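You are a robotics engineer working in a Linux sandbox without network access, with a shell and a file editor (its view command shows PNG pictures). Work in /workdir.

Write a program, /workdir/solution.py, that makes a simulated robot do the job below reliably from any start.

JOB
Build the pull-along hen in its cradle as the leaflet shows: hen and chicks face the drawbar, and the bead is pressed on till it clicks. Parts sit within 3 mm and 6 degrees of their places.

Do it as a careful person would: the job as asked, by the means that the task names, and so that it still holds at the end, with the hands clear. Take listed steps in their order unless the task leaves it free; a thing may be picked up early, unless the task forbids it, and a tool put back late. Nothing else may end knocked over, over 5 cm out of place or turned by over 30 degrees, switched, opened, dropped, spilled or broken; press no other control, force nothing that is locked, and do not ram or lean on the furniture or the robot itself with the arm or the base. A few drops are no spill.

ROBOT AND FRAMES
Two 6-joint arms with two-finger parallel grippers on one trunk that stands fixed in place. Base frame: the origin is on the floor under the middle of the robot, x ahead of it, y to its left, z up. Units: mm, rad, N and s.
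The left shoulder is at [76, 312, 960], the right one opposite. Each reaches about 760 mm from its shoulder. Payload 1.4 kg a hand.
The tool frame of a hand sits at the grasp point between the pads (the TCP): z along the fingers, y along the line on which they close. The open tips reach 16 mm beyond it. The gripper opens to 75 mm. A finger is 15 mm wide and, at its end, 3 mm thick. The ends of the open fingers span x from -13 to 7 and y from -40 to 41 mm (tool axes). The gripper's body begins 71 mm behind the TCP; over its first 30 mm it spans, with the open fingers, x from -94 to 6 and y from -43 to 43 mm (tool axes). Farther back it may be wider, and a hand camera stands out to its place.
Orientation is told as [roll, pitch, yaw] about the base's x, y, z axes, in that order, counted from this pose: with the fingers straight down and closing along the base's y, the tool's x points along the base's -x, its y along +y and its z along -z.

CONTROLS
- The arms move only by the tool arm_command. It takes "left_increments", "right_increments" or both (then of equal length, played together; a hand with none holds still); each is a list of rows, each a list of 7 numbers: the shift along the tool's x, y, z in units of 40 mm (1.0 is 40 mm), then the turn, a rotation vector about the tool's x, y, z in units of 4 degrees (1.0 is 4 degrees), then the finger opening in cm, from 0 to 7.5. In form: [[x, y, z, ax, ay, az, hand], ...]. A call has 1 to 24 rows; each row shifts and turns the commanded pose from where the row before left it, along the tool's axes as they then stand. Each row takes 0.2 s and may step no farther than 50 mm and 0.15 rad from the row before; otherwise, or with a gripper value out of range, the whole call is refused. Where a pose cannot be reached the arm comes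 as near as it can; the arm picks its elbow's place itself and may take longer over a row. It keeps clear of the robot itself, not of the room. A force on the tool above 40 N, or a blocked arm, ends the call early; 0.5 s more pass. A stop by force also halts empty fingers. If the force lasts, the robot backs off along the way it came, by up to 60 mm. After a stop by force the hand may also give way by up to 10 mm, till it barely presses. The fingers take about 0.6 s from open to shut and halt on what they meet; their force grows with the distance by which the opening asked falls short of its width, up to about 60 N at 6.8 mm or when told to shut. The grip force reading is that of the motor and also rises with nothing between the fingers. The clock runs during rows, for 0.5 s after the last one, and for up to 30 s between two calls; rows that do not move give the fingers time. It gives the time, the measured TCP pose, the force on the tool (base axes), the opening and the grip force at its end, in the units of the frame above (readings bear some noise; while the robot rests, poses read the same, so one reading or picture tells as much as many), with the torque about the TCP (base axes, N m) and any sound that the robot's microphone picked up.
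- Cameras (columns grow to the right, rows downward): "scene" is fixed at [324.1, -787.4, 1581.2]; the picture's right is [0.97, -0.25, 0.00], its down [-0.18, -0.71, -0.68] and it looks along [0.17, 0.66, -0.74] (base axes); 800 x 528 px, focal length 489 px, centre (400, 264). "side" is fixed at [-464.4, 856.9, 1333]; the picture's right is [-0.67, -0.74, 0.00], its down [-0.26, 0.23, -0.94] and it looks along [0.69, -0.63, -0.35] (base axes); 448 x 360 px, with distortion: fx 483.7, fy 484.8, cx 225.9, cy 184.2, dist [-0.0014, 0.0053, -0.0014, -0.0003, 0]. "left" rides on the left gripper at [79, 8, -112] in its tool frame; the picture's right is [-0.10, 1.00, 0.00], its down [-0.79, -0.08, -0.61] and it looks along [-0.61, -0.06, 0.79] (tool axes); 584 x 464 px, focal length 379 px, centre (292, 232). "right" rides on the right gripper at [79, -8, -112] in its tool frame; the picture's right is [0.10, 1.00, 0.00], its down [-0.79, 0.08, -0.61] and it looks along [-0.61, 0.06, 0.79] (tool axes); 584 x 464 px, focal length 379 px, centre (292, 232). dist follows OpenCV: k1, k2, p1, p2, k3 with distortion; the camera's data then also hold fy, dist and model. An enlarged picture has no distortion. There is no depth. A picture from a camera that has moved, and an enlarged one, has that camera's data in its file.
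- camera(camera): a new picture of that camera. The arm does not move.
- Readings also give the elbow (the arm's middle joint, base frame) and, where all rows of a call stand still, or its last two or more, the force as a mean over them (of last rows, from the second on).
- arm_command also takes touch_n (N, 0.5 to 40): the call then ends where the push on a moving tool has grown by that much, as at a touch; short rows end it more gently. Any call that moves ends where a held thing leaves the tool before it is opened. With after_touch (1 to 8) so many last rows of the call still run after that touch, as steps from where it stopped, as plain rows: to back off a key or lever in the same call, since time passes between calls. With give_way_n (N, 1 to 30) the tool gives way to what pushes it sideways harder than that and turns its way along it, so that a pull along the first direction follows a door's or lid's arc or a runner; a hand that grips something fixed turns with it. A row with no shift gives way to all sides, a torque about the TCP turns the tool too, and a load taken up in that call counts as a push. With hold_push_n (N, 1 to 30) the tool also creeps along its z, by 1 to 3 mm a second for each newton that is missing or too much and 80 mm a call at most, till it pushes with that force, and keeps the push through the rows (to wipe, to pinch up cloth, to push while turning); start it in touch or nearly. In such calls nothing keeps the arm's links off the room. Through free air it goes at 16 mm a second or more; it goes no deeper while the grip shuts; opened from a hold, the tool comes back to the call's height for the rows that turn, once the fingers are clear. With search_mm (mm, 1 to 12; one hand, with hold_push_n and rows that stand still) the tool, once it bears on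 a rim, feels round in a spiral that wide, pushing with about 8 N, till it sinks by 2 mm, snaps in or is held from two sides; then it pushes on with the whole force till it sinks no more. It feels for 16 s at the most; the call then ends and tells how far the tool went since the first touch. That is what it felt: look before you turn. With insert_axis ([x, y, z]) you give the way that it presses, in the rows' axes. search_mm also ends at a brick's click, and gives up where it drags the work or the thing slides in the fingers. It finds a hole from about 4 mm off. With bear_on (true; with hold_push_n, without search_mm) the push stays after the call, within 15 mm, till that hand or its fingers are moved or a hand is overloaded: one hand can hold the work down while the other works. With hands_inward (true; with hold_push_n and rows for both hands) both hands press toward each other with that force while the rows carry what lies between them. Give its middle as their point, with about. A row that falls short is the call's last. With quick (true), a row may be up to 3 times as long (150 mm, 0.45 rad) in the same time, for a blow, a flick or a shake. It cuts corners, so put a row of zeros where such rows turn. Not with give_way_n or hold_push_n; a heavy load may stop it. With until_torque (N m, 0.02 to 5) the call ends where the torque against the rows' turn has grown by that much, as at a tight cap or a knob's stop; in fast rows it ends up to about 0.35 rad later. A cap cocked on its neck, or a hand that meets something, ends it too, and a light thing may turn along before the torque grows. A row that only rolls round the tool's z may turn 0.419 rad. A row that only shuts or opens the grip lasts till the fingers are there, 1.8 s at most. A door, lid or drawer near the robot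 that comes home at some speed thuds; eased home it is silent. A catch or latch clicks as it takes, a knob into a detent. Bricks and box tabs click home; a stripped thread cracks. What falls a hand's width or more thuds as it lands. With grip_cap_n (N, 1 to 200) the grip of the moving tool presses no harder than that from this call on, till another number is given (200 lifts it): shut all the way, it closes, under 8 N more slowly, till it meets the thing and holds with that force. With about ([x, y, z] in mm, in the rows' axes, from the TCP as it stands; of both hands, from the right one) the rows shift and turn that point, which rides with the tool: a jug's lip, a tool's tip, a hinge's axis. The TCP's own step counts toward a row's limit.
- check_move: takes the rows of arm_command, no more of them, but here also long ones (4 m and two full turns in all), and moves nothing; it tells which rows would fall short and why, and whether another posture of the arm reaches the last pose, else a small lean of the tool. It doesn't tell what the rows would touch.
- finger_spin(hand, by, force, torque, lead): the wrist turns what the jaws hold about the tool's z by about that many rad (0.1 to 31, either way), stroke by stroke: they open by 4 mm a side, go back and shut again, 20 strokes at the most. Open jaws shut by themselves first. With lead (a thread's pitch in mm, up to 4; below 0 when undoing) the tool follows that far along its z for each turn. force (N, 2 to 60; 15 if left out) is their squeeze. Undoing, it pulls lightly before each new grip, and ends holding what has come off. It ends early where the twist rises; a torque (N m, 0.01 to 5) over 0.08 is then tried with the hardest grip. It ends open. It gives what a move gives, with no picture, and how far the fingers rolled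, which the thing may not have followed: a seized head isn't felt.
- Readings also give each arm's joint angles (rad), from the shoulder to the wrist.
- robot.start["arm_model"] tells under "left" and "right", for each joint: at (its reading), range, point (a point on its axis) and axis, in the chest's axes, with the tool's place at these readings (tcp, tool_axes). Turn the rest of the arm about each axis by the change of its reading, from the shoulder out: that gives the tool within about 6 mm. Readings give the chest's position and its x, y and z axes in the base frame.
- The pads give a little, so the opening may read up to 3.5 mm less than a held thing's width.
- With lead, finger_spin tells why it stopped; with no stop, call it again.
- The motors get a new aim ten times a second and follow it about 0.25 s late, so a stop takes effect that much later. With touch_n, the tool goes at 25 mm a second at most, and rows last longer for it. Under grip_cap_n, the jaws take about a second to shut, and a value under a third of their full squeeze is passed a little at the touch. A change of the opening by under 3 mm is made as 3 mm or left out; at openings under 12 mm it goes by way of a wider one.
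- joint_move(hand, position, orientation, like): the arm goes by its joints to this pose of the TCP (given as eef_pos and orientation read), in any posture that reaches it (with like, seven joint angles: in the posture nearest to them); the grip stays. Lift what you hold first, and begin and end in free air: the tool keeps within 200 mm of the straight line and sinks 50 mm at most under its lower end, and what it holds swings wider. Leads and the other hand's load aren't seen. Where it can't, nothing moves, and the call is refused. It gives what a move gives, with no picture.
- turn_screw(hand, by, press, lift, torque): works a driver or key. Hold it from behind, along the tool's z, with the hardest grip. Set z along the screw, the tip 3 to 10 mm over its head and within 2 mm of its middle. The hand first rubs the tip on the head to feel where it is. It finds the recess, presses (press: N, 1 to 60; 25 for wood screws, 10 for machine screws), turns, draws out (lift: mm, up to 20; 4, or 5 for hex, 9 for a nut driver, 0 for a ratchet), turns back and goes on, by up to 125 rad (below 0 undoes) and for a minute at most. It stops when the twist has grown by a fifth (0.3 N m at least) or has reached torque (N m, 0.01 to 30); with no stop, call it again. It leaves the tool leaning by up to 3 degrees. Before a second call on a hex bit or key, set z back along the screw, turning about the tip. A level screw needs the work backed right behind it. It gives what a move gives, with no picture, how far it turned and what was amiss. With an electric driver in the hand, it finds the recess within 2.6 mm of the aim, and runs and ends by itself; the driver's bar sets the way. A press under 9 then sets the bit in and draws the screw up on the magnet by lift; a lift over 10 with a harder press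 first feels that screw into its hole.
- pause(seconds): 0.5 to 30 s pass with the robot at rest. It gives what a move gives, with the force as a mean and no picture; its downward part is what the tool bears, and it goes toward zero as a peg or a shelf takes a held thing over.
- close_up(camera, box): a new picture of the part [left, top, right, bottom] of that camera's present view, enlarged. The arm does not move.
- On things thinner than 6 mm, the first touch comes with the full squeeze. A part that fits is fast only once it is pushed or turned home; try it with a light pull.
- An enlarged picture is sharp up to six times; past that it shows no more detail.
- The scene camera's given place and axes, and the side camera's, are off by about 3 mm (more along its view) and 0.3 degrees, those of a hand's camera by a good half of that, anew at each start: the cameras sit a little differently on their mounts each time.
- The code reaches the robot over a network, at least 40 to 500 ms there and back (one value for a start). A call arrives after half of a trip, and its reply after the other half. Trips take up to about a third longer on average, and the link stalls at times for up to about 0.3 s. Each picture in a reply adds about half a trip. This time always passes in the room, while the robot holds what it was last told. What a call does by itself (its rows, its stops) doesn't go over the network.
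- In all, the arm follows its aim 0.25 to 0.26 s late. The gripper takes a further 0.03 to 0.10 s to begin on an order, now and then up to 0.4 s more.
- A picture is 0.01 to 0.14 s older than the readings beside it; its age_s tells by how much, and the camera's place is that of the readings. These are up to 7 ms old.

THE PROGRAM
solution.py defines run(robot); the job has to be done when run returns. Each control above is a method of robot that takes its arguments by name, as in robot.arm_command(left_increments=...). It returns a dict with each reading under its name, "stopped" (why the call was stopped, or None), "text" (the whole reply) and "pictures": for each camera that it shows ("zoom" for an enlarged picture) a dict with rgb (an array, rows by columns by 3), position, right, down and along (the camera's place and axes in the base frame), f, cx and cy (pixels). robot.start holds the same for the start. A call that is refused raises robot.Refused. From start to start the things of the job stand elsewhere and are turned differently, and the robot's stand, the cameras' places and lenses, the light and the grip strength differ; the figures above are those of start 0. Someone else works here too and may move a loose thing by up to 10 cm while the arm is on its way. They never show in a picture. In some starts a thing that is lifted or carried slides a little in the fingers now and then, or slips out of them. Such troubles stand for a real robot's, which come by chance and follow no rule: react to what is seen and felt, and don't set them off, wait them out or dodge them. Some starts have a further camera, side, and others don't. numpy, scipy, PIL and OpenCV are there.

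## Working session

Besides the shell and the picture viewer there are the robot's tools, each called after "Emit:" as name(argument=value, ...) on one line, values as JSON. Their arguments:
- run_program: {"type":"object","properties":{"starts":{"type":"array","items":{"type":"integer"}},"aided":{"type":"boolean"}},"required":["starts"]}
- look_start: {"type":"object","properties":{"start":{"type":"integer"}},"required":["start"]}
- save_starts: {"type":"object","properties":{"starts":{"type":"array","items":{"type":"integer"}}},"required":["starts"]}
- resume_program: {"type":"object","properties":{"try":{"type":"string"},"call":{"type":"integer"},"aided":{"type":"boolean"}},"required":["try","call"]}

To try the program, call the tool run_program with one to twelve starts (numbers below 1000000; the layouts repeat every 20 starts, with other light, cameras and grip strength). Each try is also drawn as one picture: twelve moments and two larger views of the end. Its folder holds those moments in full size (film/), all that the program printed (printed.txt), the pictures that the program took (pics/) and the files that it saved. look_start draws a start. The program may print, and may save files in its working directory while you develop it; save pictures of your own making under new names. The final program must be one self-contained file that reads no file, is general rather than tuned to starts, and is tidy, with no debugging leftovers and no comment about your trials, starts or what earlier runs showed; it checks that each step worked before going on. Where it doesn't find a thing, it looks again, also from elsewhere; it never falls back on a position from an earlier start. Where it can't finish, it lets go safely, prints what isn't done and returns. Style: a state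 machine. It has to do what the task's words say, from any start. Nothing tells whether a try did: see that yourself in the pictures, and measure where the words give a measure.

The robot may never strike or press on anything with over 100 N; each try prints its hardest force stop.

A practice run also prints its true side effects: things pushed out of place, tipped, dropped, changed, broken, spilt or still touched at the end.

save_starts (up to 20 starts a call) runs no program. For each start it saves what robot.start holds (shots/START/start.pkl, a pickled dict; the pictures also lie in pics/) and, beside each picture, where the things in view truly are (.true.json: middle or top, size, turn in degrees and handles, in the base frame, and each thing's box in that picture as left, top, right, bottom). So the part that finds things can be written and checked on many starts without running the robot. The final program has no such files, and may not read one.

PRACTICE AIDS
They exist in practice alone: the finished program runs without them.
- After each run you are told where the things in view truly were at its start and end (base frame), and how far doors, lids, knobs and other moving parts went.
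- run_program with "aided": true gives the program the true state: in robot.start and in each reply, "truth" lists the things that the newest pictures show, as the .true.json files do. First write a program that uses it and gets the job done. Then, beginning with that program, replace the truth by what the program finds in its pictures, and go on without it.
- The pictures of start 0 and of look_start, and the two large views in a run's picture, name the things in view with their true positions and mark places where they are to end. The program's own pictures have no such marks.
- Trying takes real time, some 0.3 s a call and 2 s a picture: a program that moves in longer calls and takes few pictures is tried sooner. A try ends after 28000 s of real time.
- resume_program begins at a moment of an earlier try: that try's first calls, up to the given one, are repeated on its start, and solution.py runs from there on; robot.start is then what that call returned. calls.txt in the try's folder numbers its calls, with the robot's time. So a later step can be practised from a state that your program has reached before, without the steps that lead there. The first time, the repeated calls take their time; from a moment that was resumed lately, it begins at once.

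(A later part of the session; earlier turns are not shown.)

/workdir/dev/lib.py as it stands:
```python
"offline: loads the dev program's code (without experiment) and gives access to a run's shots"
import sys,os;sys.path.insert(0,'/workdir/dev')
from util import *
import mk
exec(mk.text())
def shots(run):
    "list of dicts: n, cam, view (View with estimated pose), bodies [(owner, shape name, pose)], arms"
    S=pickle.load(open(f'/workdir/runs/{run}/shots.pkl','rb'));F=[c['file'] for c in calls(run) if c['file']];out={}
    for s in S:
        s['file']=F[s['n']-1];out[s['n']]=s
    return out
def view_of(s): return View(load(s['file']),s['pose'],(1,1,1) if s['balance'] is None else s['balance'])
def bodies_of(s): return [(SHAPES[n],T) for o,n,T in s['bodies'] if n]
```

View /tmp/a.png

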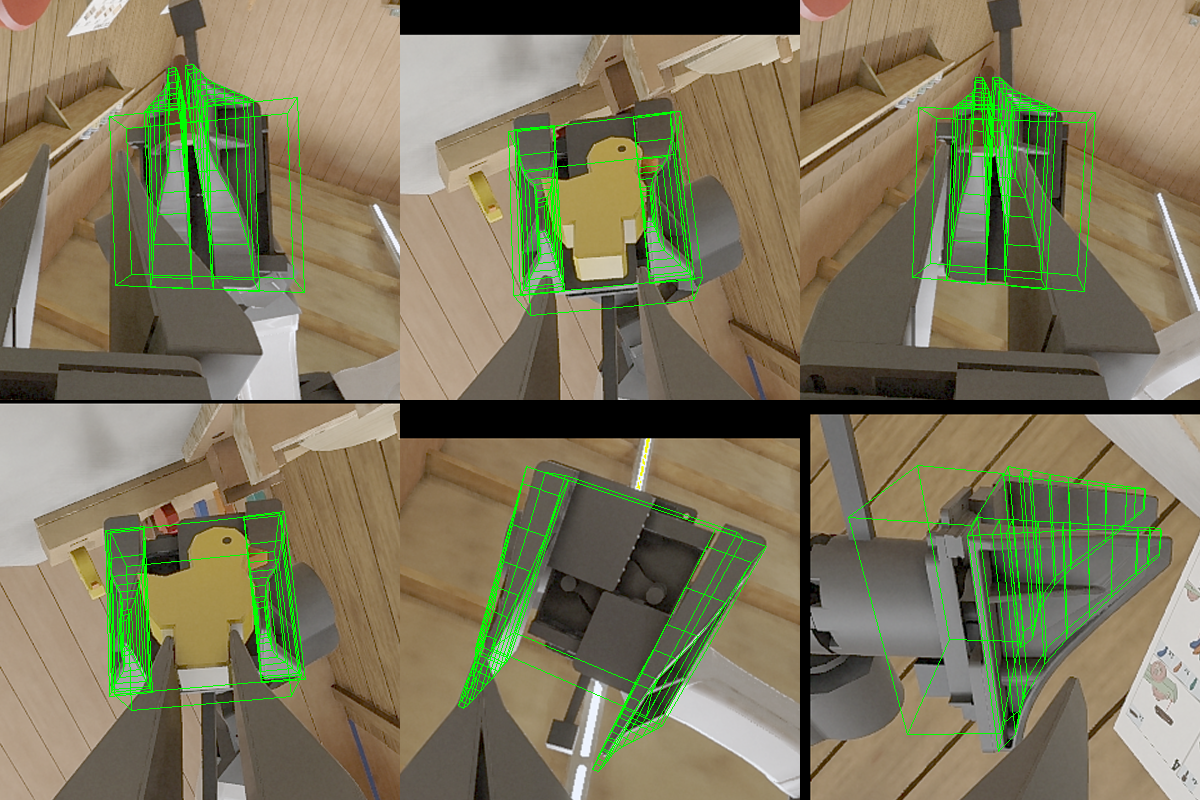

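```bash
cd /workdir && wc -l src/*.py && ls dev && ls runs | tail -5 && cat dev/cases.py
```

```text
   105 src/a_math.py
    76 src/b_kin.py
   135 src/c_shape.py
   151 src/d_parts.py
   350 src/e_vision.py
    64 src/f_belief.py
   190 src/g_arm.py
   215 src/h_cell.py
   134 src/i_find.py
   296 src/i_plan.py
   390 src/j_route.py
   310 src/k_travel.py
    72 src/l_search.py
   660 src/m_job.py
  3148 total
_res.py
_x.py
b
base.py
bench.py
brief.py
calls.py
cases.py
ck.py
costs.py
dets.py
devhooks.py
devparts.py
diag.py
dr.py
drop.py
e_vision_old.py
entries.py
errfit.py
errfit2.py
exp1.py
exp10.py
exp11.py
exp12.py
exp2.py
exp3.py
exp4.py
exp5.py
exp6.py
exp7.py
exp8.py
exp9.py
exp_dark.py
fake.py
findtest.py
fk
fric.py
fric2.py
fric3.py
fric4.py
ft.py
full.py
fulldrop.py
gaps.py
hand007.pkl
hand009_2.pkl
hand009_7.pkl
handfit.py
jl.py
k.py
kin0.py
l
lean.py
lib.py
lie.py
light.py
mk.py
mktrays.py
models.py
moves.py
opt.py
paints.py
params.pkl
params0.py
params_v1.pkl
params_v2.pkl
params_v3.pkl
pin_search.py
plantest.py
play.py
plot.py
rec.py
refit.py
replay_cal.py
res
s.py
scenefit.pkl
shapefit.py
shapeopt.py
show.py
simple.py
slides.py
sq.py
stiff.py
sub.py
t1.py
t10.py
t11.py
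t12.py
t13.py
t14.py
t15.py
t16.py
t17.py
t18.py
t2.py
t3.py
t30.py
t31.py
t32.py
t33.py
t34.py
t35.py
t36.py
t37.py
t38.py
t4.py
t40.py
t41.py
t5.py
t6.py
t7.py
t8.py
t9.py
tamps.py
trays.pkl
util.py
v
weak.py
why.py
worst.py
xlib.py
058_start41
058_start42
058_start43
058_start44
058_start45
"search episodes of drop runs: (run, kind, first pic, last pic, true centre)"
from lib import *
import re,glob
np.set_printoptions(precision=2,suppress=True,linewidth=200)
TN=dict(wheel='red wheel',pin='walnut linchpin',bar='walnut drawbar',hen='wooden hen',wing='walnut wing',comb='red comb',teal='teal tail feather',orange='orange tail feather',blue='blue tail feather',chick='wooden chick',bead='?')
def kind_of(seat): 
    w=seat.split();return {'linchpin':'pin','drawbar':'bar','feather':w[0]}.get(w[-1],w[-1])
def episodes(run):
    L=open(f'/workdir/runs/{run}/log.txt').read().split('\n');C=pickle.load(open(f'/workdir/runs/{run}/calls.pkl','rb'));S=shots(run)
    H=[(m[1],m[2],int(m[3]),int(m[4])) if m else ('DROP',) for l in L for m in [re.match(r'== (\w+) \[(.*)\] call (\d+) pic (\d+)',l)] if m or l.startswith('TRUE DROP')]
    out=[]
    for i,h in enumerate(H[:-1]):
        if h[0]=='search' and H[i-2][0]=='DROP':
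            kind=kind_of(h[1]);a,b=h[3]+1,H[i+1][3];known=[place(T,SHAPES[n].middle) for o,n,T in S[a-1]['bodies'] if n==kind and np.linalg.norm(T[:3,3]-S[a-1]['arms']['left']['pose'][:3,3])>0]
            held=min(range(len(known)),key=lambda k:min(np.linalg.norm(known[k]-A['pose'][:3,3]) for A in S[a-1]['arms'].values() if A['gap']<62));known.pop(held);c=None
            for call in C[h[2]+1:H[i+1][2]+1]:
                tr=call[2].get('truth') or [];tr=tr['things'] if isinstance(tr,dict) else tr
                for t in tr:
                    if t['name']==TN[kind] and all(np.linalg.norm(k-t['centre'])>12 for k in known): c=t
            out.append(dict(run=run,seat=h[1],kind=kind,a=a,b=b,call=h[2],true=c,S={n:S[n] for n in range(a,b+1)},known=known))
    return out
if __name__=='__main__':
    E=[e for d in sorted(glob.glob('/workdir/runs/058*')) for e in episodes(d.split('/')[-1])];pickle.dump(E,open('/workdir/dev/ep058.pkl','wb'))
    from PIL import Image
    tiles=[]
    for i,e in enumerate(E):
        if not e['true'] or e['true']['centre'][2]<700: continue
        c=np.array(e['true']['centre']);best=None
        for n,s in e['S'].items():
            v=view_of(s);p=v.project(c[None]);d=place(inv(v.pose),c)[2]
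            if d>50 and v.inside(p,20)[0]:
                D=Drawing(v,[(SHAPES[k],T) for o,k,T in s['bodies'] if k and k!=e['kind']]);u=p[0].astype(int)
                q=v.f/d*(1 if D.nearness[u[1],u[0]]<1/(d-15) else .01)
                if best is None or q>best[0]: best=q,v,p[0],v.f/d
        if best is None: continue
        _,v,p,sc=best;k=100/(sc*(SHAPES[e['kind']].radius+28))
        im=cv2.warpAffine((255*(np.clip(v.rgb,0,255)/255)**.8).astype(np.uint8),np.array([[k,0,100-k*p[0]],[0,k,90-k*p[1]]]),(200,180),flags=cv2.INTER_CUBIC)
        cv2.putText(im,f"{i} {e['kind']}",(2,12),0,.45,(255,255,0));tiles.append(im)
    tiles+=[tiles[0]*0]*(-len(tiles)%7);Image.fromarray(np.vstack([np.hstack(tiles[i:i+7]) for i in range(0,len(tiles),7)])).save('/tmp/a.png');print(len(E),E[0]['true'])
```

```bash
cd /workdir && cat src/i_find.py src/l_search.py
```

```text
# ---------------------------------------------------------------- finding things

RASTER, UNSEEN = 3.0, 0.25
WHOLE_TABLE = np.array([[320.0, -640.0], [780.0, 460.0]])


def rests(kind):
    """The ways in which a part may lie on a flat top, each with its lowest point at 0."""
    turns = {"wheel": [(Y, 90), (Y, 0)], "pin": [(Y, 90), (Y, 180)], "bar": [(Y, 0), (Y, 90)],
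             "bead": [(Y, 0), (Y, 180), (Y, 90)]}.get(kind, [(Y, 90), (Y, -90)])
    axes = [turn(*how) for how in turns]
    return [frame(-(SHAPES[kind].points @ R[2]).min() * Z, R) for R in axes]


def stencil(cell, thing, rest):
    """Points on a thing at rest, with what it carries, and on the ground around it.

    Gives the points, their paints, and weights that reward the paint on the thing only.
    """
    points, paints = [], []
    for member in cell.riding_on(thing):
        specks, faces = member.shape.specks
        pose, paint = rest @ inv(thing.pose) @ member.pose, member.shape.paints[faces]
        shown = (member.shape.normals[faces] @ pose[2, :3] > -0.3) & (paint == np.bincount(paint).argmax())
        if member.seat:
            shown &= specks[:, 2] > member.shape.points[:, 2].min() + member.seat.depth
        if member.kind != "cradle":
            points.append(place(pose, specks[shown]))
            paints.append(paint[shown])
    points, paints = np.concatenate(points), np.concatenate(paints)
    kinds, random = np.unique(paints), np.random.default_rng(0)
    chosen = np.concatenate([random.choice(np.nonzero(paints == kind)[0], max(14, 70 // len(kinds))) for kind in kinds])
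    ways = circle(0, 0, 1, 24)
    rim = points[(points[:, :2] @ ways.T).argmax(0), :2] + 7 * ways
    return (np.vstack([points[chosen], np.c_[rim, np.full(len(rim), points[:, 2].min())]]),
            np.r_[paints[chosen], np.full(len(rim), np.bincount(paints).argmax())],
            np.r_[np.full(len(chosen), 1 / len(chosen)), np.full(len(rim), -0.5 / len(rim))])


class Chart:
    """A picture's colours, laid out on level planes; what known things hide counts for little."""

    def __init__(self, cell, shot, region, margin):
        camera, self.view = shot
        self.view.pose = camera.pose
        owners, bodies = cell.bodies(camera)
        drawing = Drawing(self.view, bodies)
        flat = [i for i, owner in enumerate(owners) if isinstance(owner, Thing) and owner.kind in FIXTURES]
        self.hidden = ~np.isin(drawing.owners, [-1, *flat])[drawing.face]
        self.taken = drawing.paints[drawing.face]
        self.hues = hues(cv2.blur(self.view.rgb, (2, 2)))
        self.margin = int(margin / RASTER) + 1
        self.corner, self.size = region[0], np.ceil((region[1] - region[0]) / RASTER).astype(int)
        self.maps, self.layers = {}, {}

    def layer(self, paint, level):
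        if paint not in self.maps:
            like = np.minimum(2.2 * likeness(self.hues, paint), 1) * (self.taken != paint)
            self.maps[paint] = np.where(self.hidden, UNSEEN, like).astype(np.float32)
        if (paint, level) not in self.layers:
            view, origin = self.view, [*(self.corner - self.margin * RASTER), level * RASTER]
            lens = np.array([[view.f, 0, view.centre[0]], [0, view.f, view.centre[1]], [0, 0, 1]])
            plane = inv(view.pose)[:3] @ np.column_stack([[0, RASTER, 0, 0], [RASTER, 0, 0, 0], [*origin, 1]])
            self.layers[paint, level] = cv2.warpPerspective(
                self.maps[paint], lens @ plane, tuple(self.size[::-1] + 2 * self.margin),
                flags=cv2.INTER_LINEAR | cv2.WARP_INVERSE_MAP, borderValue=UNSEEN)
        return self.layers[paint, level]

    def scores(self, points, paints, weights):
        """How well a stencil matches at each place of the region."""
        total = np.zeros(self.size, np.float32)
        for (i, j, level), paint, weight in zip(np.round(points / RASTER).astype(int), paints, weights):
            i, j = i + self.margin, j + self.margin
            cv2.scaleAdd(self.layer(paint, level)[i:i + self.size[0], j:j + self.size[1]], weight, total, total)
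        return total


def guesses(cell, shot, thing, poses, region, count=4):
    """The likeliest few poses of a thing that rests in one of some ways, turned and shifted."""
    stencils = [stencil(cell, thing, pose) for pose in poses]
    reach = max(np.linalg.norm(points[:, :2], axis=1).max() for points, _, _ in stencils)
    chart, peaks = Chart(cell, shot, region, reach), []
    for pose, (points, paints, weights) in zip(poses, stencils):
        for yaw in np.linspace(0, 360, int(np.clip(reach / 2, 18, 72)), endpoint=False):
            scores = chart.scores(points @ turn(Z, yaw).T, paints, weights)
            for _ in range(2):
                i, j = np.unravel_index(scores.argmax(), scores.shape)
                peaks.append((scores[i, j], frame([*(chart.corner + RASTER * np.array([i, j])), 0], turn(Z, yaw)) @ pose))
                scores[max(i - 12, 0):i + 13, max(j - 12, 0):j + 13] = 0
    chosen = []
    for score, pose in sorted(peaks, key=lambda peak: -peak[0]):
        if score < max(0.4, 0.75 * max(peak[0] for peak in peaks)) or len(chosen) == count:
            break
        gaps = [apart(other @ nearest_likeness(thing.kind, inv(other) @ pose), pose) for other in chosen]
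        if all(mm > 20 or degrees > 35 for mm, degrees in gaps):
            chosen.append(pose)
    return chosen


def lookalikes(thing, seen, poses):
    """The ways to rest in which a thing takes up much the same place as it was seen to."""
    middle = thing.shape.middle
    turned = [frame(R=turn(Z, yaw_of(seen) + more)) @ pose
              for pose in poses for more in range(0, 360, 30 if thing.kind == "bead" and abs(pose[2, 2]) < 0.5 else 180)]
    return [shifted(pose, (place(seen, middle) - place(pose, middle)) * [1, 1, 0]) for pose in turned]


def find(cell, shot, thing, poses, region=WHOLE_TABLE, slack=spread(4, [2, 2, 5])):
    """Looks for a lost thing all over a region of one picture, and checks each guess in an enlarged one."""

    def fit_at(pose, close_up):
        thing.found = True
        thing.put(None, pose, np.zeros(6))
        fit = cell.fit(close_up, thing, slack, blind=True)
        thing.found = False
        return fit

    def merit(fit):
        return (fit.count >= 2 * FEWEST_EDGES and min(fit.support, fit.sureness) > 0.68) * (fit.support + 2 * fit.detail)

    for guess in guesses(cell, shot, thing, poses, region):
        close_up = cell.snap(shot[0].name, place(guess, thing.shape.middle), thing.shape.radius + 30)
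        fit = fit_at(guess, close_up)
        if fit.support > 0.3:
            fit = max((fit_at(pose, close_up) for pose in lookalikes(thing, fit.pose, poses)), key=merit)
        if merit(fit):
            level = fit.start[2, 2] > 0.99 and (thing.kind in FIXTURES or fit.start[2, 3] < TABLE + 1)
            thing.found = True
            thing.put(None, fit.start, on_table(40, 20) if level else spread(15, 8))
            cell.belief.learn(relative_rows(thing, shot[0], fit.start), fit.information, fit.pull, PICTURE_FLOOR)
            break
    return thing.found


# ---------------------------------------------------------------- searching

# For each hand: a point for its camera to aim at, from how far, and the hand's pitch and yaw.
OVERVIEWS = [
    ("left", (450, 200, 780), 310, 0, -30), ("left", (580, 220, 780), 290, 10, 0),
    ("left", (550, -20, 800), 300, 15, -35), ("right", (540, -470, 790), 310, 10, 0),
    ("right", (540, -470, 790), 300, 20, 50), ("right", (550, -120, 800), 300, 15, 25),
]


class Missing(Setback):
    """A thing is not where it was."""

    def __init__(self, thing):
        super().__init__(f"the {thing.kind} is not where it was")
        self.thing = thing


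def overviews(cell):
    """Takes the hands' cameras over the table, and gives their pictures."""
    for side, point, distance, pitch, yaw in OVERVIEWS:
        arm, mount = cell.arms[side], cell.cameras[side].local
        axes = turn(Z, yaw) @ turn(Y, -pitch) @ HAND_DOWN
        if len(cell.riding_on(arm)) == 1:
            travel(cell, arm, frame(point - axes @ place(mount, distance * Z), axes))
            yield cell.snap(side)


def searching_shots(cell, near):
    """Pictures in which a lost thing may show: first around a point, then of the whole table."""
    idle = [arm for arm in cell.arms.values() if len(cell.riding_on(arm)) == 1]
    if near is not None:
        yield from (cell.snap(side) for side in cell.arms if cell.cameras[side].covers(near))
        yield cell.snap("scene", near, 170)
        for arm in sorted(idle, key=lambda arm: np.linalg.norm(arm.chain.foot - near)):
            if post_observer(cell, arm, near, [], [X, Y], (280, 400)):
                yield cell.snap(arm.side)
    for arm in idle:
        park(cell, arm)
    yield from (cell.snap("scene", np.array([530.0, y, TABLE]), 230) for y in (-440, -100, 240))
    yield from overviews(cell)


def grounds(cell, thing):
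    """Where a thing may have come to rest: its poses there, and the region."""
    if thing.kind in FIXTURES:
        yield [frame(thing.base[2, 3] * Z)], WHOLE_TABLE
        return
    ways = rests(thing.kind)[:None if thing.handled else 1]
    yield [shifted(rest, TABLE * Z) for rest in ways], WHOLE_TABLE
    for top in cell.things:
        if top.kind in FIXTURES[1:] and top.known:
            corners = place(top.pose, top.shape.points)
            level = top.pose[2, 3] if top is cell.chassis else corners[:, 2].max()
            yield [shifted(rest, level * Z) for rest in ways], np.array([corners.min(0)[:2], corners.max(0)[:2]])


def search_for(cell, thing, near, seats):
    """Looks for a thing, also in some seats, until it is found or every view has been tried."""
    for shot in searching_shots(cell, near):
        for seat in seats:
            thing.found = True
            seat.receive(thing, IN_SLOT)
            if cell.measure([shot], thing):
                return True
            thing.unseat()
        thing.found = False
        if any(find(cell, shot, thing, poses, region) for poses, region in grounds(cell, thing)):
            return True
    return False
```

```bash
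cd /workdir && cat src/e_vision.py src/h_cell.py
```

```text
# ---------------------------------------------------------------- seeing

NEAR = 12.0
OPPONENT = np.array([[0.45, 0.65, 0.35], [1.0, -1.0, 0.0], [0.4, 0.4, -0.8]], np.float32)


def hues(rgb):
    """Two numbers for a colour's kind and strength, and its brightness. Bright paint looks paler."""
    r, g, b = np.moveaxis(np.asarray(rgb, np.float32), -1, 0)
    light = (r + g + b) / 3
    scale = (1 + light / 110) / (3 * light + 24)
    return np.stack([(r - g) * scale, (r + g - 2 * b) * 0.58 * scale, light], -1)


PAINT_HUES = hues(list(PAINTS.values()))


def likeness(colour, paint):
    """How well hues match paints, 0 to 1. Glare weakens a colour, and shade says little of it."""
    u, v, light = np.moveaxis(colour, -1, 0)
    aim_u, aim_v, aim_light = np.moveaxis(PAINT_HUES[paint], -1, 0)
    strength, noise = np.hypot(aim_u, aim_v), 0.025 + 2.4 / (light + 5)
    along = (u * aim_u + v * aim_v) / strength - strength
    across = (u * aim_v - v * aim_u) / strength
    misfit = ((along / (noise + np.where(along < 0, 0.25, 0.35) * strength)) ** 2
              + (across / (0.8 * noise + 0.09 * strength)) ** 2
              + (np.maximum(light - aim_light - 55, 0) / 22) ** 2)
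    return (1 + misfit / 6) ** -4


class View:
    """A picture, with the camera's place in whatever frame the things are given in."""

    def __init__(self, picture, pose=None, balance=(1, 1, 1)):
        self.rgb = picture["rgb"].astype(np.float32) * np.asarray(balance, np.float32)
        self.height, self.width = self.rgb.shape[:2]
        self.f = picture["f"]
        self.centre = np.array([picture["cx"], picture["cy"]]) - 0.5
        self.pose = camera_pose(picture) if pose is None else pose

    def pixels(self, points):
        """Pixels of points in the camera's frame."""
        return self.centre + self.f * points[..., :2] / np.maximum(points[..., 2:], 1e-3)

    def project(self, points):
        return self.pixels(place(inv(self.pose), points))

    def on_level(self, pixels, height):
        rays = np.c_[(pixels - self.centre) / self.f, np.ones(len(pixels))] @ self.pose[:3, :3].T
        eye = self.pose[:3, 3]
        return eye + rays * ((height - eye[2]) / np.minimum(rays[:, 2], -1e-6))[:, None]

    def inside(self, pixels, margin=3):
        return np.all((pixels >= margin) & (pixels < [self.width - margin, self.height - margin]), -1)

    def sample(self, pixels):
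        flat = pixels.reshape(len(pixels), -1, 2).astype(np.float32)
        got = cv2.remap(self.rgb, flat, None, cv2.INTER_LINEAR, borderMode=cv2.BORDER_REPLICATE)
        return got.reshape(pixels.shape[:-1] + (3,))


def camera_pose(picture):
    u, _, vt = np.linalg.svd(np.column_stack([picture[k] for k in ("right", "down", "along")]))
    return frame(picture["position"], u @ vt)


def in_front(loop):
    """The part of a polygon that lies before the camera."""
    kept = []
    for a, b in zip(loop, np.roll(loop, -1, 0)):
        if a[2] >= NEAR:
            kept.append(a)
        if (a[2] >= NEAR) != (b[2] >= NEAR):
            kept.append(a + (b - a) * (NEAR - a[2]) / (b[2] - a[2]))
    return np.array(kept).reshape(-1, 3)


class Drawing:
    """What a view should show of some bodies, each a (shape, pose) pair."""

    def __init__(self, view, bodies, chosen=None, backdrop=None):
        self.view, self.bodies = view, bodies
        if backdrop is None:
            self.nearness = np.zeros((view.height, view.width), np.float32)
            self.face = np.zeros((view.height, view.width), np.int32)
            self.planes, self.owners, self.paints = [np.array([[0, 0, -1, -1e9]])], [[-1]], [[-1]]
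        else:
            self.nearness, self.face = backdrop.nearness.copy(), backdrop.face.copy()
            self.planes, self.owners, self.paints = [backdrop.planes], [backdrop.owners], [backdrop.paints]
        self.across = ((np.arange(view.width) - view.centre[0]) / view.f).astype(np.float32)
        self.down = ((np.arange(view.height) - view.centre[1]) / view.f).astype(np.float32)
        for number in range(len(bodies)) if chosen is None else chosen:
            self._draw(number, bodies[number][0], inv(view.pose) @ bodies[number][1])
        self.planes, self.owners, self.paints = map(np.concatenate, (self.planes, self.owners, self.paints))

    def _draw(self, number, shape, T):
        view = self.view
        points = place(T, shape.points)
        pixels = view.pixels(points)
        whole = points[:, 2].min() >= NEAR
        if points[:, 2].max() < NEAR or (whole and (
                np.any(pixels.max(0) < 0) or np.any(pixels.min(0) > [view.width, view.height]))):
            return
        normals = shape.normals @ T[:3, :3].T
        reach = (normals * place(T, shape.anchors)).sum(1)
        first = sum(len(planes) for planes in self.planes)
        self.planes.append(np.c_[normals, reach])
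        self.owners.append(np.full(len(reach), number))
        self.paints.append(shape.paints)
        fixed = np.round(np.clip(pixels, -1e6, 1e6) * 16).astype(np.int32)
        for face in np.nonzero(reach < -1e-6)[0]:
            loops = shape.loops[face]
            if whole or points[loops[0], 2].min() >= NEAR:
                polygons = [fixed[loop] for loop in loops]
            else:
                polygons = [np.round(view.pixels(in_front(points[loop])) * 16).astype(np.int32)
                            for loop in loops]
                polygons = [p for p in polygons if len(p)]
                if not polygons:
                    continue
            u, v, w, h = cv2.boundingRect(polygons[0])
            u0, v0 = max(u >> 4, 0), max(v >> 4, 0)
            u1, v1 = min(((u + w) >> 4) + 2, view.width), min(((v + h) >> 4) + 2, view.height)
            if u0 >= u1 or v0 >= v1:
                continue
            mask = np.zeros((v1 - v0, u1 - u0), np.uint8)
            corner = np.array([u0 << 4, v0 << 4], np.int32)
            cv2.fillPoly(mask, [p - corner for p in polygons], 1, shift=4)
            a, b, c = (normals[face] / reach[face]).tolist()
            near = a * self.across[u0:u1] + (b * self.down[v0:v1, None] + c)
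            np.minimum(near, 1 / max(points[loops[0], 2].min(), NEAR), out=near)
            box = np.s_[v0:v1, u0:u1]
            wins = (near > self.nearness[box]) & mask.view(bool)
            self.nearness[box][wins] = near[wins]
            self.face[box][wins] = first + face

    def at(self, pixels):
        """The face that lies in front at each pixel."""
        u, v = np.moveaxis(np.round(np.clip(pixels, -1, 1e5)).astype(int), -1, 0)
        return self.face[np.clip(v, 0, self.view.height - 1), np.clip(u, 0, self.view.width - 1)]

    def cover(self, numbers, most=500):
        """The share of some bodies' visible surface that has their colour in the picture."""
        v, u = np.nonzero(np.isin(self.owners, numbers)[self.face[::2, ::2]])
        if not len(v):
            return 0.0
        v, u = (2 * index[np.linspace(0, len(index) - 1, most).astype(int)] for index in (v, u))
        return np.mean(likeness(hues(self.view.rgb[v, u]), self.paints[self.face[v, u]]) > 0.15)

    def edges(self, number, spacing=5.0, most=700):
        """Points along the edges of one body that should be seen, as a dict of arrays."""
        view = self.view
        shape, pose = self.bodies[number]
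        T = inv(view.pose) @ pose
        points = place(T, shape.points)
        facing = ((shape.normals @ T[:3, :3].T) * place(T, shape.anchors)).sum(1) < 0
        first, second = facing[shape.edge_faces].T
        chosen = np.nonzero(((first != second) | (first & second & shape.sharp))
                            & ~shape.plain[shape.edge_faces[:, 0]])[0]
        ends = points[shape.edges[chosen]]
        length = np.linalg.norm(ends[:, 1] - ends[:, 0], axis=1)
        seen = np.linalg.norm(np.diff(view.pixels(ends), axis=1)[:, 0], axis=1)
        seen = np.minimum(seen, length * view.f / 40)
        count = np.where(seen < 2.0, 0, np.maximum(1, np.round(seen / spacing))).astype(int)
        edge = np.repeat(chosen, count)
        share = np.concatenate([(np.arange(n) + 0.5) / n for n in count if n] + [np.zeros(0)])
        a, b = points[shape.edges[edge, 0]], points[shape.edges[edge, 1]]
        p = a + (b - a) * share[:, None]
        pixel = view.pixels(p)
        tangent = unit(view.pixels(p + 1e-3 * (b - a)) - pixel + 1e-12)
        flipped = ~first[edge]
        normal = np.c_[-tangent[:, 1], tangent[:, 0]] * np.where(flipped, -1, 1)[:, None]
        paint = shape.paints[shape.edge_faces[edge, flipped.astype(int)]]
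        outline = first[edge] != second[edge]
        inner, outer = pixel - 2.0 * normal, pixel + 2.0 * normal
        beyond = self.paints[self.at(outer)]
        good = (p[:, 2] > 2 * NEAR) & view.inside(pixel) & (self.owners[self.at(inner)] == number)
        for side in (-4.5, -1.5, 1.5, 4.5):
            probe = pixel + side * normal
            plane = self.planes[self.at(probe)]
            clear = (plane[:, :3] * p).sum(1) - plane[:, 3] > -0.15 - (abs(side) + 1) * p[:, 2] / view.f
            good &= clear | ((abs(side) > 2) & (self.owners[self.at(probe)] == number))
        # Faces seen at a grazing angle mirror their surroundings, so they need not show their paint.
        slant = [np.abs((self.planes[self.at(pixel + side * normal), :3] * unit(p)).sum(1)) for side in (-2.5, 2.5)]
        sheen = np.clip(3 * (0.5 - np.stack(slant, 1)), 0, 0.6) * np.c_[np.ones(len(p)), ~outline]
        kept = np.nonzero(good)[0]
        kept = kept[np.linspace(0, len(kept) - 1, min(most, len(kept))).astype(int)]
        return picked(dict(point=place(inv(T), p), pixel=pixel, normal=normal, paint=paint, depth=p[:, 2],
                           outline=outline & (beyond != paint), sheen=sheen, edge=edge, share=share), kept)


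def picked(edges, which):
    return {key: value[which] for key, value in edges.items()}


def edge_scores(view, edges, reach, blur=1.0):
    """For each edge point, how much like that edge the picture is at steps across it."""
    step = 0.5 * blur
    side = int(np.ceil(reach / step)) + 8
    steps = np.arange(-side, side + 1) * step
    normal = edges["normal"]
    tangent = np.c_[normal[:, 1], -normal[:, 0]]
    line = edges["pixel"][:, None] + steps[None, :, None] * normal[:, None]
    colour = np.mean([view.sample(line + t * blur * tangent[:, None]) for t in (-1.5, 0, 1.5)], 0)
    taps = np.arange(-4, 5, dtype=np.float32)
    kernel = taps * np.exp(-taps ** 2 / (2 * 1.5 ** 2))
    slope = cv2.filter2D(colour @ OPPONENT.T, -1, kernel[None] / np.abs(kernel).sum() * 2)
    strength = np.linalg.norm(slope, axis=2)[:, 8:-8]
    hue = hues(cv2.blur(colour, (3, 1)))
    match = likeness(hue, edges["paint"][:, None])
    inner, outer = np.maximum([match[:, 3:-13], match[:, 13:-3]], edges["sheen"].T[:, :, None])
    contrast = strength / (colour.mean(2)[:, 8:-8] * 0.08 + 5)
    score = np.tanh(contrast) * (0.08 + inner)
    score *= np.where(edges["outline"][:, None], 0.45 + np.maximum(inner - outer, 0), 0.1 + 0.6 * outer)
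    return steps[8:-8], strength, score


def edge_candidates(view, edges, reach, blur=1.0, keep=3):
    """The best few places across each edge point where an edge is seen, and their scores."""
    steps, strength, score = edge_scores(view, edges, reach + blur, blur)
    before, here, after = strength[:, :-2], strength[:, 1:-1], strength[:, 2:]
    score = score[:, 1:-1] * ((here >= before) & (here > after))
    where = steps[1:-1] + 0.25 * blur * (before - after) / np.minimum(before - 2 * here + after, -1e-6)
    best = np.argsort(-score, 1)[:, :keep]
    return np.take_along_axis(where, best, 1), np.take_along_axis(score, best, 1)


def best_shift(view, edges, reach, stride=2.0, blur=1.5):
    """The shift in the picture that lays an outline best on what is seen."""
    chosen = np.nonzero(edges["outline"])[0]
    chosen = chosen[np.linspace(0, len(chosen) - 1, min(160, len(chosen))).astype(int)]
    steps = np.arange(-int(reach / stride), int(reach / stride) + 1) * stride
    shifts = np.stack(np.meshgrid(steps, steps), -1).reshape(-1, 2)
    shifts = shifts[np.linalg.norm(shifts, axis=1) <= reach]
    at = edges["pixel"][chosen, None] + shifts
    across = max(2.0, stride) * edges["normal"][chosen, None]
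    inner, outer = view.sample(at - across), view.sample(at + across)
    paint = edges["paint"][chosen, None]
    contrast = np.linalg.norm((inner - outer) @ OPPONENT.T, axis=2) / (inner.mean(2) * 0.15 + 10)
    within, without = likeness(hues(inner), paint), likeness(hues(outer), paint)
    score = np.tanh(contrast) * (0.08 + within) * (0.45 + np.maximum(within - without, 0))
    total = score.mean(0) * (1 - 0.2 * (shifts ** 2).sum(1) / reach ** 2)
    return shifts[total.argmax()]


def motion_rows(view, T, edges):
    """How each edge point moves across its edge (px) with a small step of the body's frame T."""
    C = inv(view.pose) @ T
    p = place(C, edges["point"])
    pull = np.c_[edges["normal"], -(edges["normal"] * p[:, :2]).sum(1) / p[:, 2]] * view.f / p[:, 2:]
    pull = pull @ C[:3, :3]
    return np.c_[pull, np.cross(edges["point"], pull)]


def match(where, score, moved, width):
    """Each edge point's miss (px) to its likeliest candidate, and that match's weight."""
    miss = where - moved[:, None]
    merit = score / (1 + (miss / width) ** 2) ** 2
    best = merit.argmax(1)[:, None]
    return np.take_along_axis(miss, best, 1)[:, 0], np.take_along_axis(merit, best, 1)[:, 0]


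class Fit:
    """Lays some bodies, which move as one, on the edges seen in a view.

    pivot is a frame that moves with them, and covariance tells how far it may be off along its
    own axes. The last touch goes by the leading bodies alone, if enough of them shows.
    The result is pose, where the pivot is seen; information and pull are what the picture alone
    says about it; support is the share of the outline that was found, detail that of all edges,
    and sureness also counts a patch of the right colour that stands out from its surroundings.
    """

    def __init__(self, view, bodies, movers, pivot, covariance, leaders=None):
        self.view, self.bodies, self.movers = view, bodies, list(movers)
        self.prior = np.linalg.inv(covariance)
        self.start = self.pose = pivot
        self.information, self.pull = np.zeros((6, 6)), np.zeros(6)
        self.count, self.support, self.detail, self.sureness = 0, 0.0, 0.0, 0.0
        self.backdrop = Drawing(view, bodies, set(range(len(bodies))) - set(self.movers))
        edges = self._edges()
        self.expected = int(edges["outline"].sum())
        if self.expected < 6:
            return
        rows = motion_rows(view, pivot, edges)
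        doubt = np.sqrt(np.percentile(((rows @ covariance) * rows).sum(1), 80))
        if doubt > 4:
            self._jump(edges, rows, min(3 * doubt, 90))
        for reach, blur, width in [(12, 1.5, 3.5)] * (int(doubt > 2) + int(doubt > 12)) + [(6, 1.2, 2.0)]:
            self._refine(edges if self.pose is pivot else self._edges(), reach, blur, width)
        edges = self._edges()
        leading = np.isin(edges["body"], leaders or self.movers)
        if (leading & edges["outline"]).sum() > 50:
            edges = picked(edges, leading)
        self._refine(edges, 3, 1.0, 0.8)
        if self.count:
            rim = picked(edges, edges["outline"])
            around = view.sample((rim["pixel"] + 6 * rim["normal"])[:, None])[:, 0]
            cover = self.drawing.cover(self.movers)
            stands_out = cover - np.mean(likeness(hues(around), rim["paint"]) > 0.15)
            self.sureness = max(self.support * min(1, cover / 0.6), min(stands_out, 3 * self.support))

    def _edges(self):
        motion = self.pose @ inv(self.start)
        bodies = [(shape, motion @ T if i in self.movers else T)
                  for i, (shape, T) in enumerate(self.bodies)]
        self.drawing = Drawing(self.view, bodies, self.movers, self.backdrop)
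        parts = [self.drawing.edges(i) for i in self.movers]
        for i, edges in zip(self.movers, parts):
            edges["point"] = place(inv(self.pose) @ bodies[i][1], edges["point"])
            edges["body"] = np.full(len(edges["point"]), i)
        return {key: np.concatenate([p[key] for p in parts]) for key in parts[0]}

    def _step(self, information, pull):
        return np.linalg.solve(information + self.prior, pull + self.prior @ offset(self.pose, self.start))

    def _jump(self, edges, rows, reach):
        shift = best_shift(self.view, edges, reach, max(2.0, reach / 18))
        weight = 2.0 / len(rows)
        self.pose = nudged(self.pose, self._step(weight * rows.T @ rows,
                                                 weight * rows.T @ (edges["normal"] @ shift)))

    def _refine(self, edges, reach, blur, width):
        if width > 3:
            edges = picked(edges, edges["outline"])
        if edges["outline"].sum() < 4:
            self.count, self.support = 0, 0.0
            return
        where, score = edge_candidates(self.view, edges, reach, blur)
        rows = motion_rows(self.view, self.pose, edges)
        # A whole outline may seem a little too wide or too narrow; that tells nothing of its distance.
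        swell = edges["outline"] * np.hypot(0.3, 0.08 * self.view.f / edges["depth"])
        moved = np.zeros(len(rows))
        for blur_of_match in np.geomspace(0.7 * reach, width, 7):
            miss, merit = match(where, score, moved, blur_of_match)
            weight = 0.5 * merit / (0.5 * blur_of_match + 0.4) ** 2
            seen = miss + moved
            link, size = rows.T @ (weight * swell), 1 + weight @ swell ** 2
            information = rows.T @ (rows * weight[:, None]) - np.outer(link, link) / size
            pull = rows.T @ (weight * seen) - link * (weight @ (swell * seen)) / size
            step = self._step(information, pull)
            moved = rows @ step
            moved += swell * (weight @ (swell * (seen - moved))) / size
        self.information = information
        self.pull = pull + information @ offset(self.start, self.pose)
        self.pose = nudged(self.pose, step)
        hit = match(where, score, moved, 2.0)[1] > 0.12
        self.count = int((hit & edges["outline"]).sum())
        self.support, self.detail = self.count / edges["outline"].sum(), hit.mean()


# ---------------------------------------------------------------- the cell

TABLE, WINDOW = 740.0, 65.0
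TABLE_GREY = np.array([165.0, 161.0, 156.0])
FEWEST_EDGES, SURE, PLAIN = 15, 0.55, 0.72
PICTURE_FLOOR = spread(0.12, 0.05)
STILL, SHIFTED = spread(0.3, 0.2), spread(3, 6)
FIXTURES = ("cradle", "chassis", "tray1", "tray2")


def on_table(mm, degrees):
    """The spread of something that can only slide and turn on its base."""
    return spread([mm, mm, 0.03 * min(mm, 10)], [0.02, 0.02, degrees])


PINCH_POINT = frame([0, 0, 8])
SLID = spread([4, 0.6, 4], [3, 10, 3])


class Thing(Node):
    """A part or a fixture, with its shape. A held part's doubts are given along the hand's axes."""

    def __init__(self, belief, kind, parent, base, sigma):
        super().__init__(belief, parent, base, sigma)
        self.kind, self.shape = kind, SHAPES[kind]
        self.found, self.handled, self.fallen, self.play = True, False, False, sigma
        self.seat = self.origin = None

    @property
    def holder(self):
        return self.parent if isinstance(self.parent, Arm) else None

    @property
    def known(self):
        return all(thing.found for thing in lineage(self))

    @property
    def wander(self):
        """How far it may go when something disturbs it."""
        if self.holder:
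            return SLID
        if self.kind == "chassis":
            return spread(1.5, [0.5, 5, 0.4])
        return SHIFTED if self.parent or self.kind not in FIXTURES else on_table(12, 4)

    def _doubt(self, sigma):
        axes = twists(inv(self.base) @ PINCH_POINT) if self.holder else np.eye(6)
        return axes * sigma ** 2 @ axes.T

    def put(self, parent, base, sigma):
        self.parent, self.base, self.play = parent, base, sigma
        self.belief.fade(self.index, 0, self._doubt(sigma))

    def loosen(self, sigma):
        if not isinstance(self.parent, Thing):
            self.base, self.belief.x[self.index] = self.local, 0
        self.belief.fade(self.index, 1, self._doubt(sigma))

    def jostle(self):
        """It may have moved within the play that it has on its host, and so may they on theirs."""
        for thing in lineage(self)[1:]:
            self.belief.fade(thing.index, 0.7, 0.7 * thing.play)

    def unseat(self):
        if self.seat:
            self.seat.part, self.seat, self.origin = None, None, self.seat


class Camera(Node):
    def __init__(self, belief, name, picture, arm=None):
        if arm is None:
            super().__init__(belief, None, camera_pose(picture), spread([3, 3, 6], 0.4))
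        else:
            super().__init__(belief, arm, inv(arm.read) @ camera_pose(picture), spread(2, 0.3))
        self.name, self.balance = name, None
        self.lens = View(picture)
        self.view(picture)

    def covers(self, point):
        seen = place(inv(self.pose), point)
        return seen[2] > 40 and self.lens.inside(self.lens.pixels(seen), 10)

    def view(self, picture):
        if self.balance is None:
            self.balance = white_balance(View(picture, self.pose))
        return View(picture, self.pose, (1, 1, 1) if self.balance is None else self.balance)


def white_balance(view):
    """Gains that make the table grey, or None if too little of it is seen."""
    spots = np.array([(x, y, TABLE) for x in range(350, 760, 10) for y in range(-600, 450, 10)])
    pixels = view.project(spots)
    pixels = pixels[view.inside(pixels)]
    if len(pixels) < 200:
        return None
    colours = view.sample(pixels[:, None])[:, 0]
    colours = colours[(np.linalg.norm(hues(colours)[:, :2], axis=1) < 0.28)
                      & (colours.mean(1) > 0.6 * np.percentile(colours.mean(1), 80))]
    if len(colours) < 100:
        return None
    grey = np.median(colours, 0)
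    return TABLE_GREY / grey


class Cell:
    """The robot, the things on the table, and what is known of them."""

    def __init__(self, robot):
        self.robot, self.belief = robot, Belief()
        self.arms = {side: Arm(robot, self.belief, side) for side in ("left", "right")}
        self.arms["left"].other, self.arms["right"].other = self.arms["right"], self.arms["left"]
        self.cameras = {name: Camera(self.belief, name, picture, self.arms.get(name))
                        for name, picture in robot.start["pictures"].items()}
        self.things, self.chassis, self.depth = [], None, LEAFLET_FRONT

    def add(self, kind, parent, base, sigma):
        self.things.append(Thing(self.belief, kind, parent, base, sigma))
        return self.things[-1]

    def riding_on(self, node):
        """A thing and all that it carries."""
        return [node] + [t for child in self.things if child.parent is node for t in self.riding_on(child)]

    def obstacles(self, without=(), extra=()):
        return Obstacles([(t.shape, t.pose) for t in self.things if t.known and t not in without] + [*extra], self.depth)

    def bodies(self, camera=None):
        """Everything that a camera can see, by its owner."""
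        owned = [(thing, thing.shape, thing.pose) for thing in self.things if thing.known]
        for arm in self.arms.values():
            owned += [(arm, shape, pose) for shape, pose in arm_bodies(arm)
                      if shape is not SHAPES["lens"] or camera is None or camera.parent is not arm]
        return [owner for owner, _, _ in owned], [(shape, pose) for _, shape, pose in owned]

    def snap(self, name, target=None, window=WINDOW):
        """A new picture; enlarged to so many mm around a point, if one is given."""
        camera = self.cameras[name]
        if target is None:
            return camera, camera.view(self.robot.camera(camera=name)["pictures"][name])
        lens, point = camera.lens, place(inv(camera.pose), target)
        size = np.array([lens.width, lens.height])
        half = size / 2 * np.clip(2 * window * lens.f / max(point[2], 1) / lens.height, 1 / 6, 1)
        middle = np.clip(lens.pixels(point), half, size - half)
        box = [int(round(v)) for v in (*(middle - half), *(middle + half))]
        return camera, camera.view(self.robot.close_up(camera=name, box=box)["pictures"]["zoom"])

    def fit(self, shot, node, slack=STILL, blind=False):
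        """Looks for a node, with what it carries, near where it should be; if blind, within slack only."""
        camera, view = shot
        view.pose = camera.pose
        owners, bodies = self.bodies(camera)
        group = self.riding_on(node) if isinstance(node, Thing) else [node]
        movers, leaders = ([i for i, owner in enumerate(owners) if owner in some] for some in (group, [node]))
        doubt = np.diag(slack ** 2) + (0 if blind else 1.5 * doubt_between(node, camera, node.pose))
        return Fit(view, bodies, movers, node.pose, doubt, None if blind else leaders)

    def learn(self, shot, node):
        """The farther a fit departs from what is known, the more of its edges must bear it out."""
        fit = self.fit(shot, node)
        if min(fit.support, fit.detail + 0.25) < np.interp(apart(fit.start, fit.pose)[0], (2, 4.5), (0, 0.75)):
            fit.sureness = min(fit.sureness, SURE)
        if fit.expected >= FEWEST_EDGES and fit.sureness > SURE:
            self.belief.learn(relative_rows(node, shot[0], fit.start), fit.information, fit.pull, PICTURE_FLOOR)
        return fit

    def measure(self, shots, node):
        """Fits a node in pictures of the same moment, and learns from them.

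        It counts as having moved only if that fits them clearly better.
        Tells whether it was found, or None if the pictures leave that open.
        """
        belief, base = self.belief, getattr(node, "base", None)
        before, outcomes = (belief.x, belief.P), []
        for first in [None, *range(len(shots))]:
            belief.x, belief.P, node.base = before[0].copy(), before[1].copy(), base
            if first is not None:
                node.loosen(node.wander)
            fits = [self.learn(shot, node) for shot in shots[first:] + shots[:first or 0]]
            fits = [fit for fit in fits if fit.expected >= FEWEST_EDGES]
            merit = np.mean([min(fit.support, fit.sureness) for fit in fits] or [0])
            best = max([fit.sureness for fit in fits] or [PLAIN])
            found = None if SURE < best <= PLAIN else bool(best > PLAIN)
            outcomes.append((merit - 0.17 * (first is not None), found, belief.x, belief.P, node.base))
            if first is None and (merit > PLAIN or not fits or not isinstance(node, Thing)):
                break
        if max(outcome[0] for outcome in outcomes) < 0.5:
            outcomes = outcomes[:1]
        _, found, belief.x, belief.P, node.base = max(outcomes, key=lambda outcome: outcome[0])
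        return found

    def recalibrate(self):
        """Opens what has been learnt of the arms and the cameras to doubt, and learns it anew from wide views."""
        for node in (*self.arms.values(), *self.cameras.values()):
            self.belief.fade(node.index, 1, 0.4 * self.belief.first_doubt[node.index])
        for name, camera in self.cameras.items():
            if camera.parent:
                self.look([name], [camera.parent, self.chassis])
            else:
                self.look([name], [self.chassis], self.chassis.pose[:3, 3], 200)

    def look(self, names, nodes, *zoom):
        shots = [self.snap(name, *zoom) for name in names if not zoom or self.cameras[name].covers(zoom[0])]
        return [self.measure(shots, node) for node in nodes]


def lineage(thing):
    """A thing and those it rides on, from the bottom up."""
    return (lineage(thing.parent) if isinstance(thing.parent, Thing) else []) + [thing]


def stack(thing):
    """The same without the cradle, which stays where it is."""
    return [member for member in lineage(thing) if member.kind != "cradle"]
```

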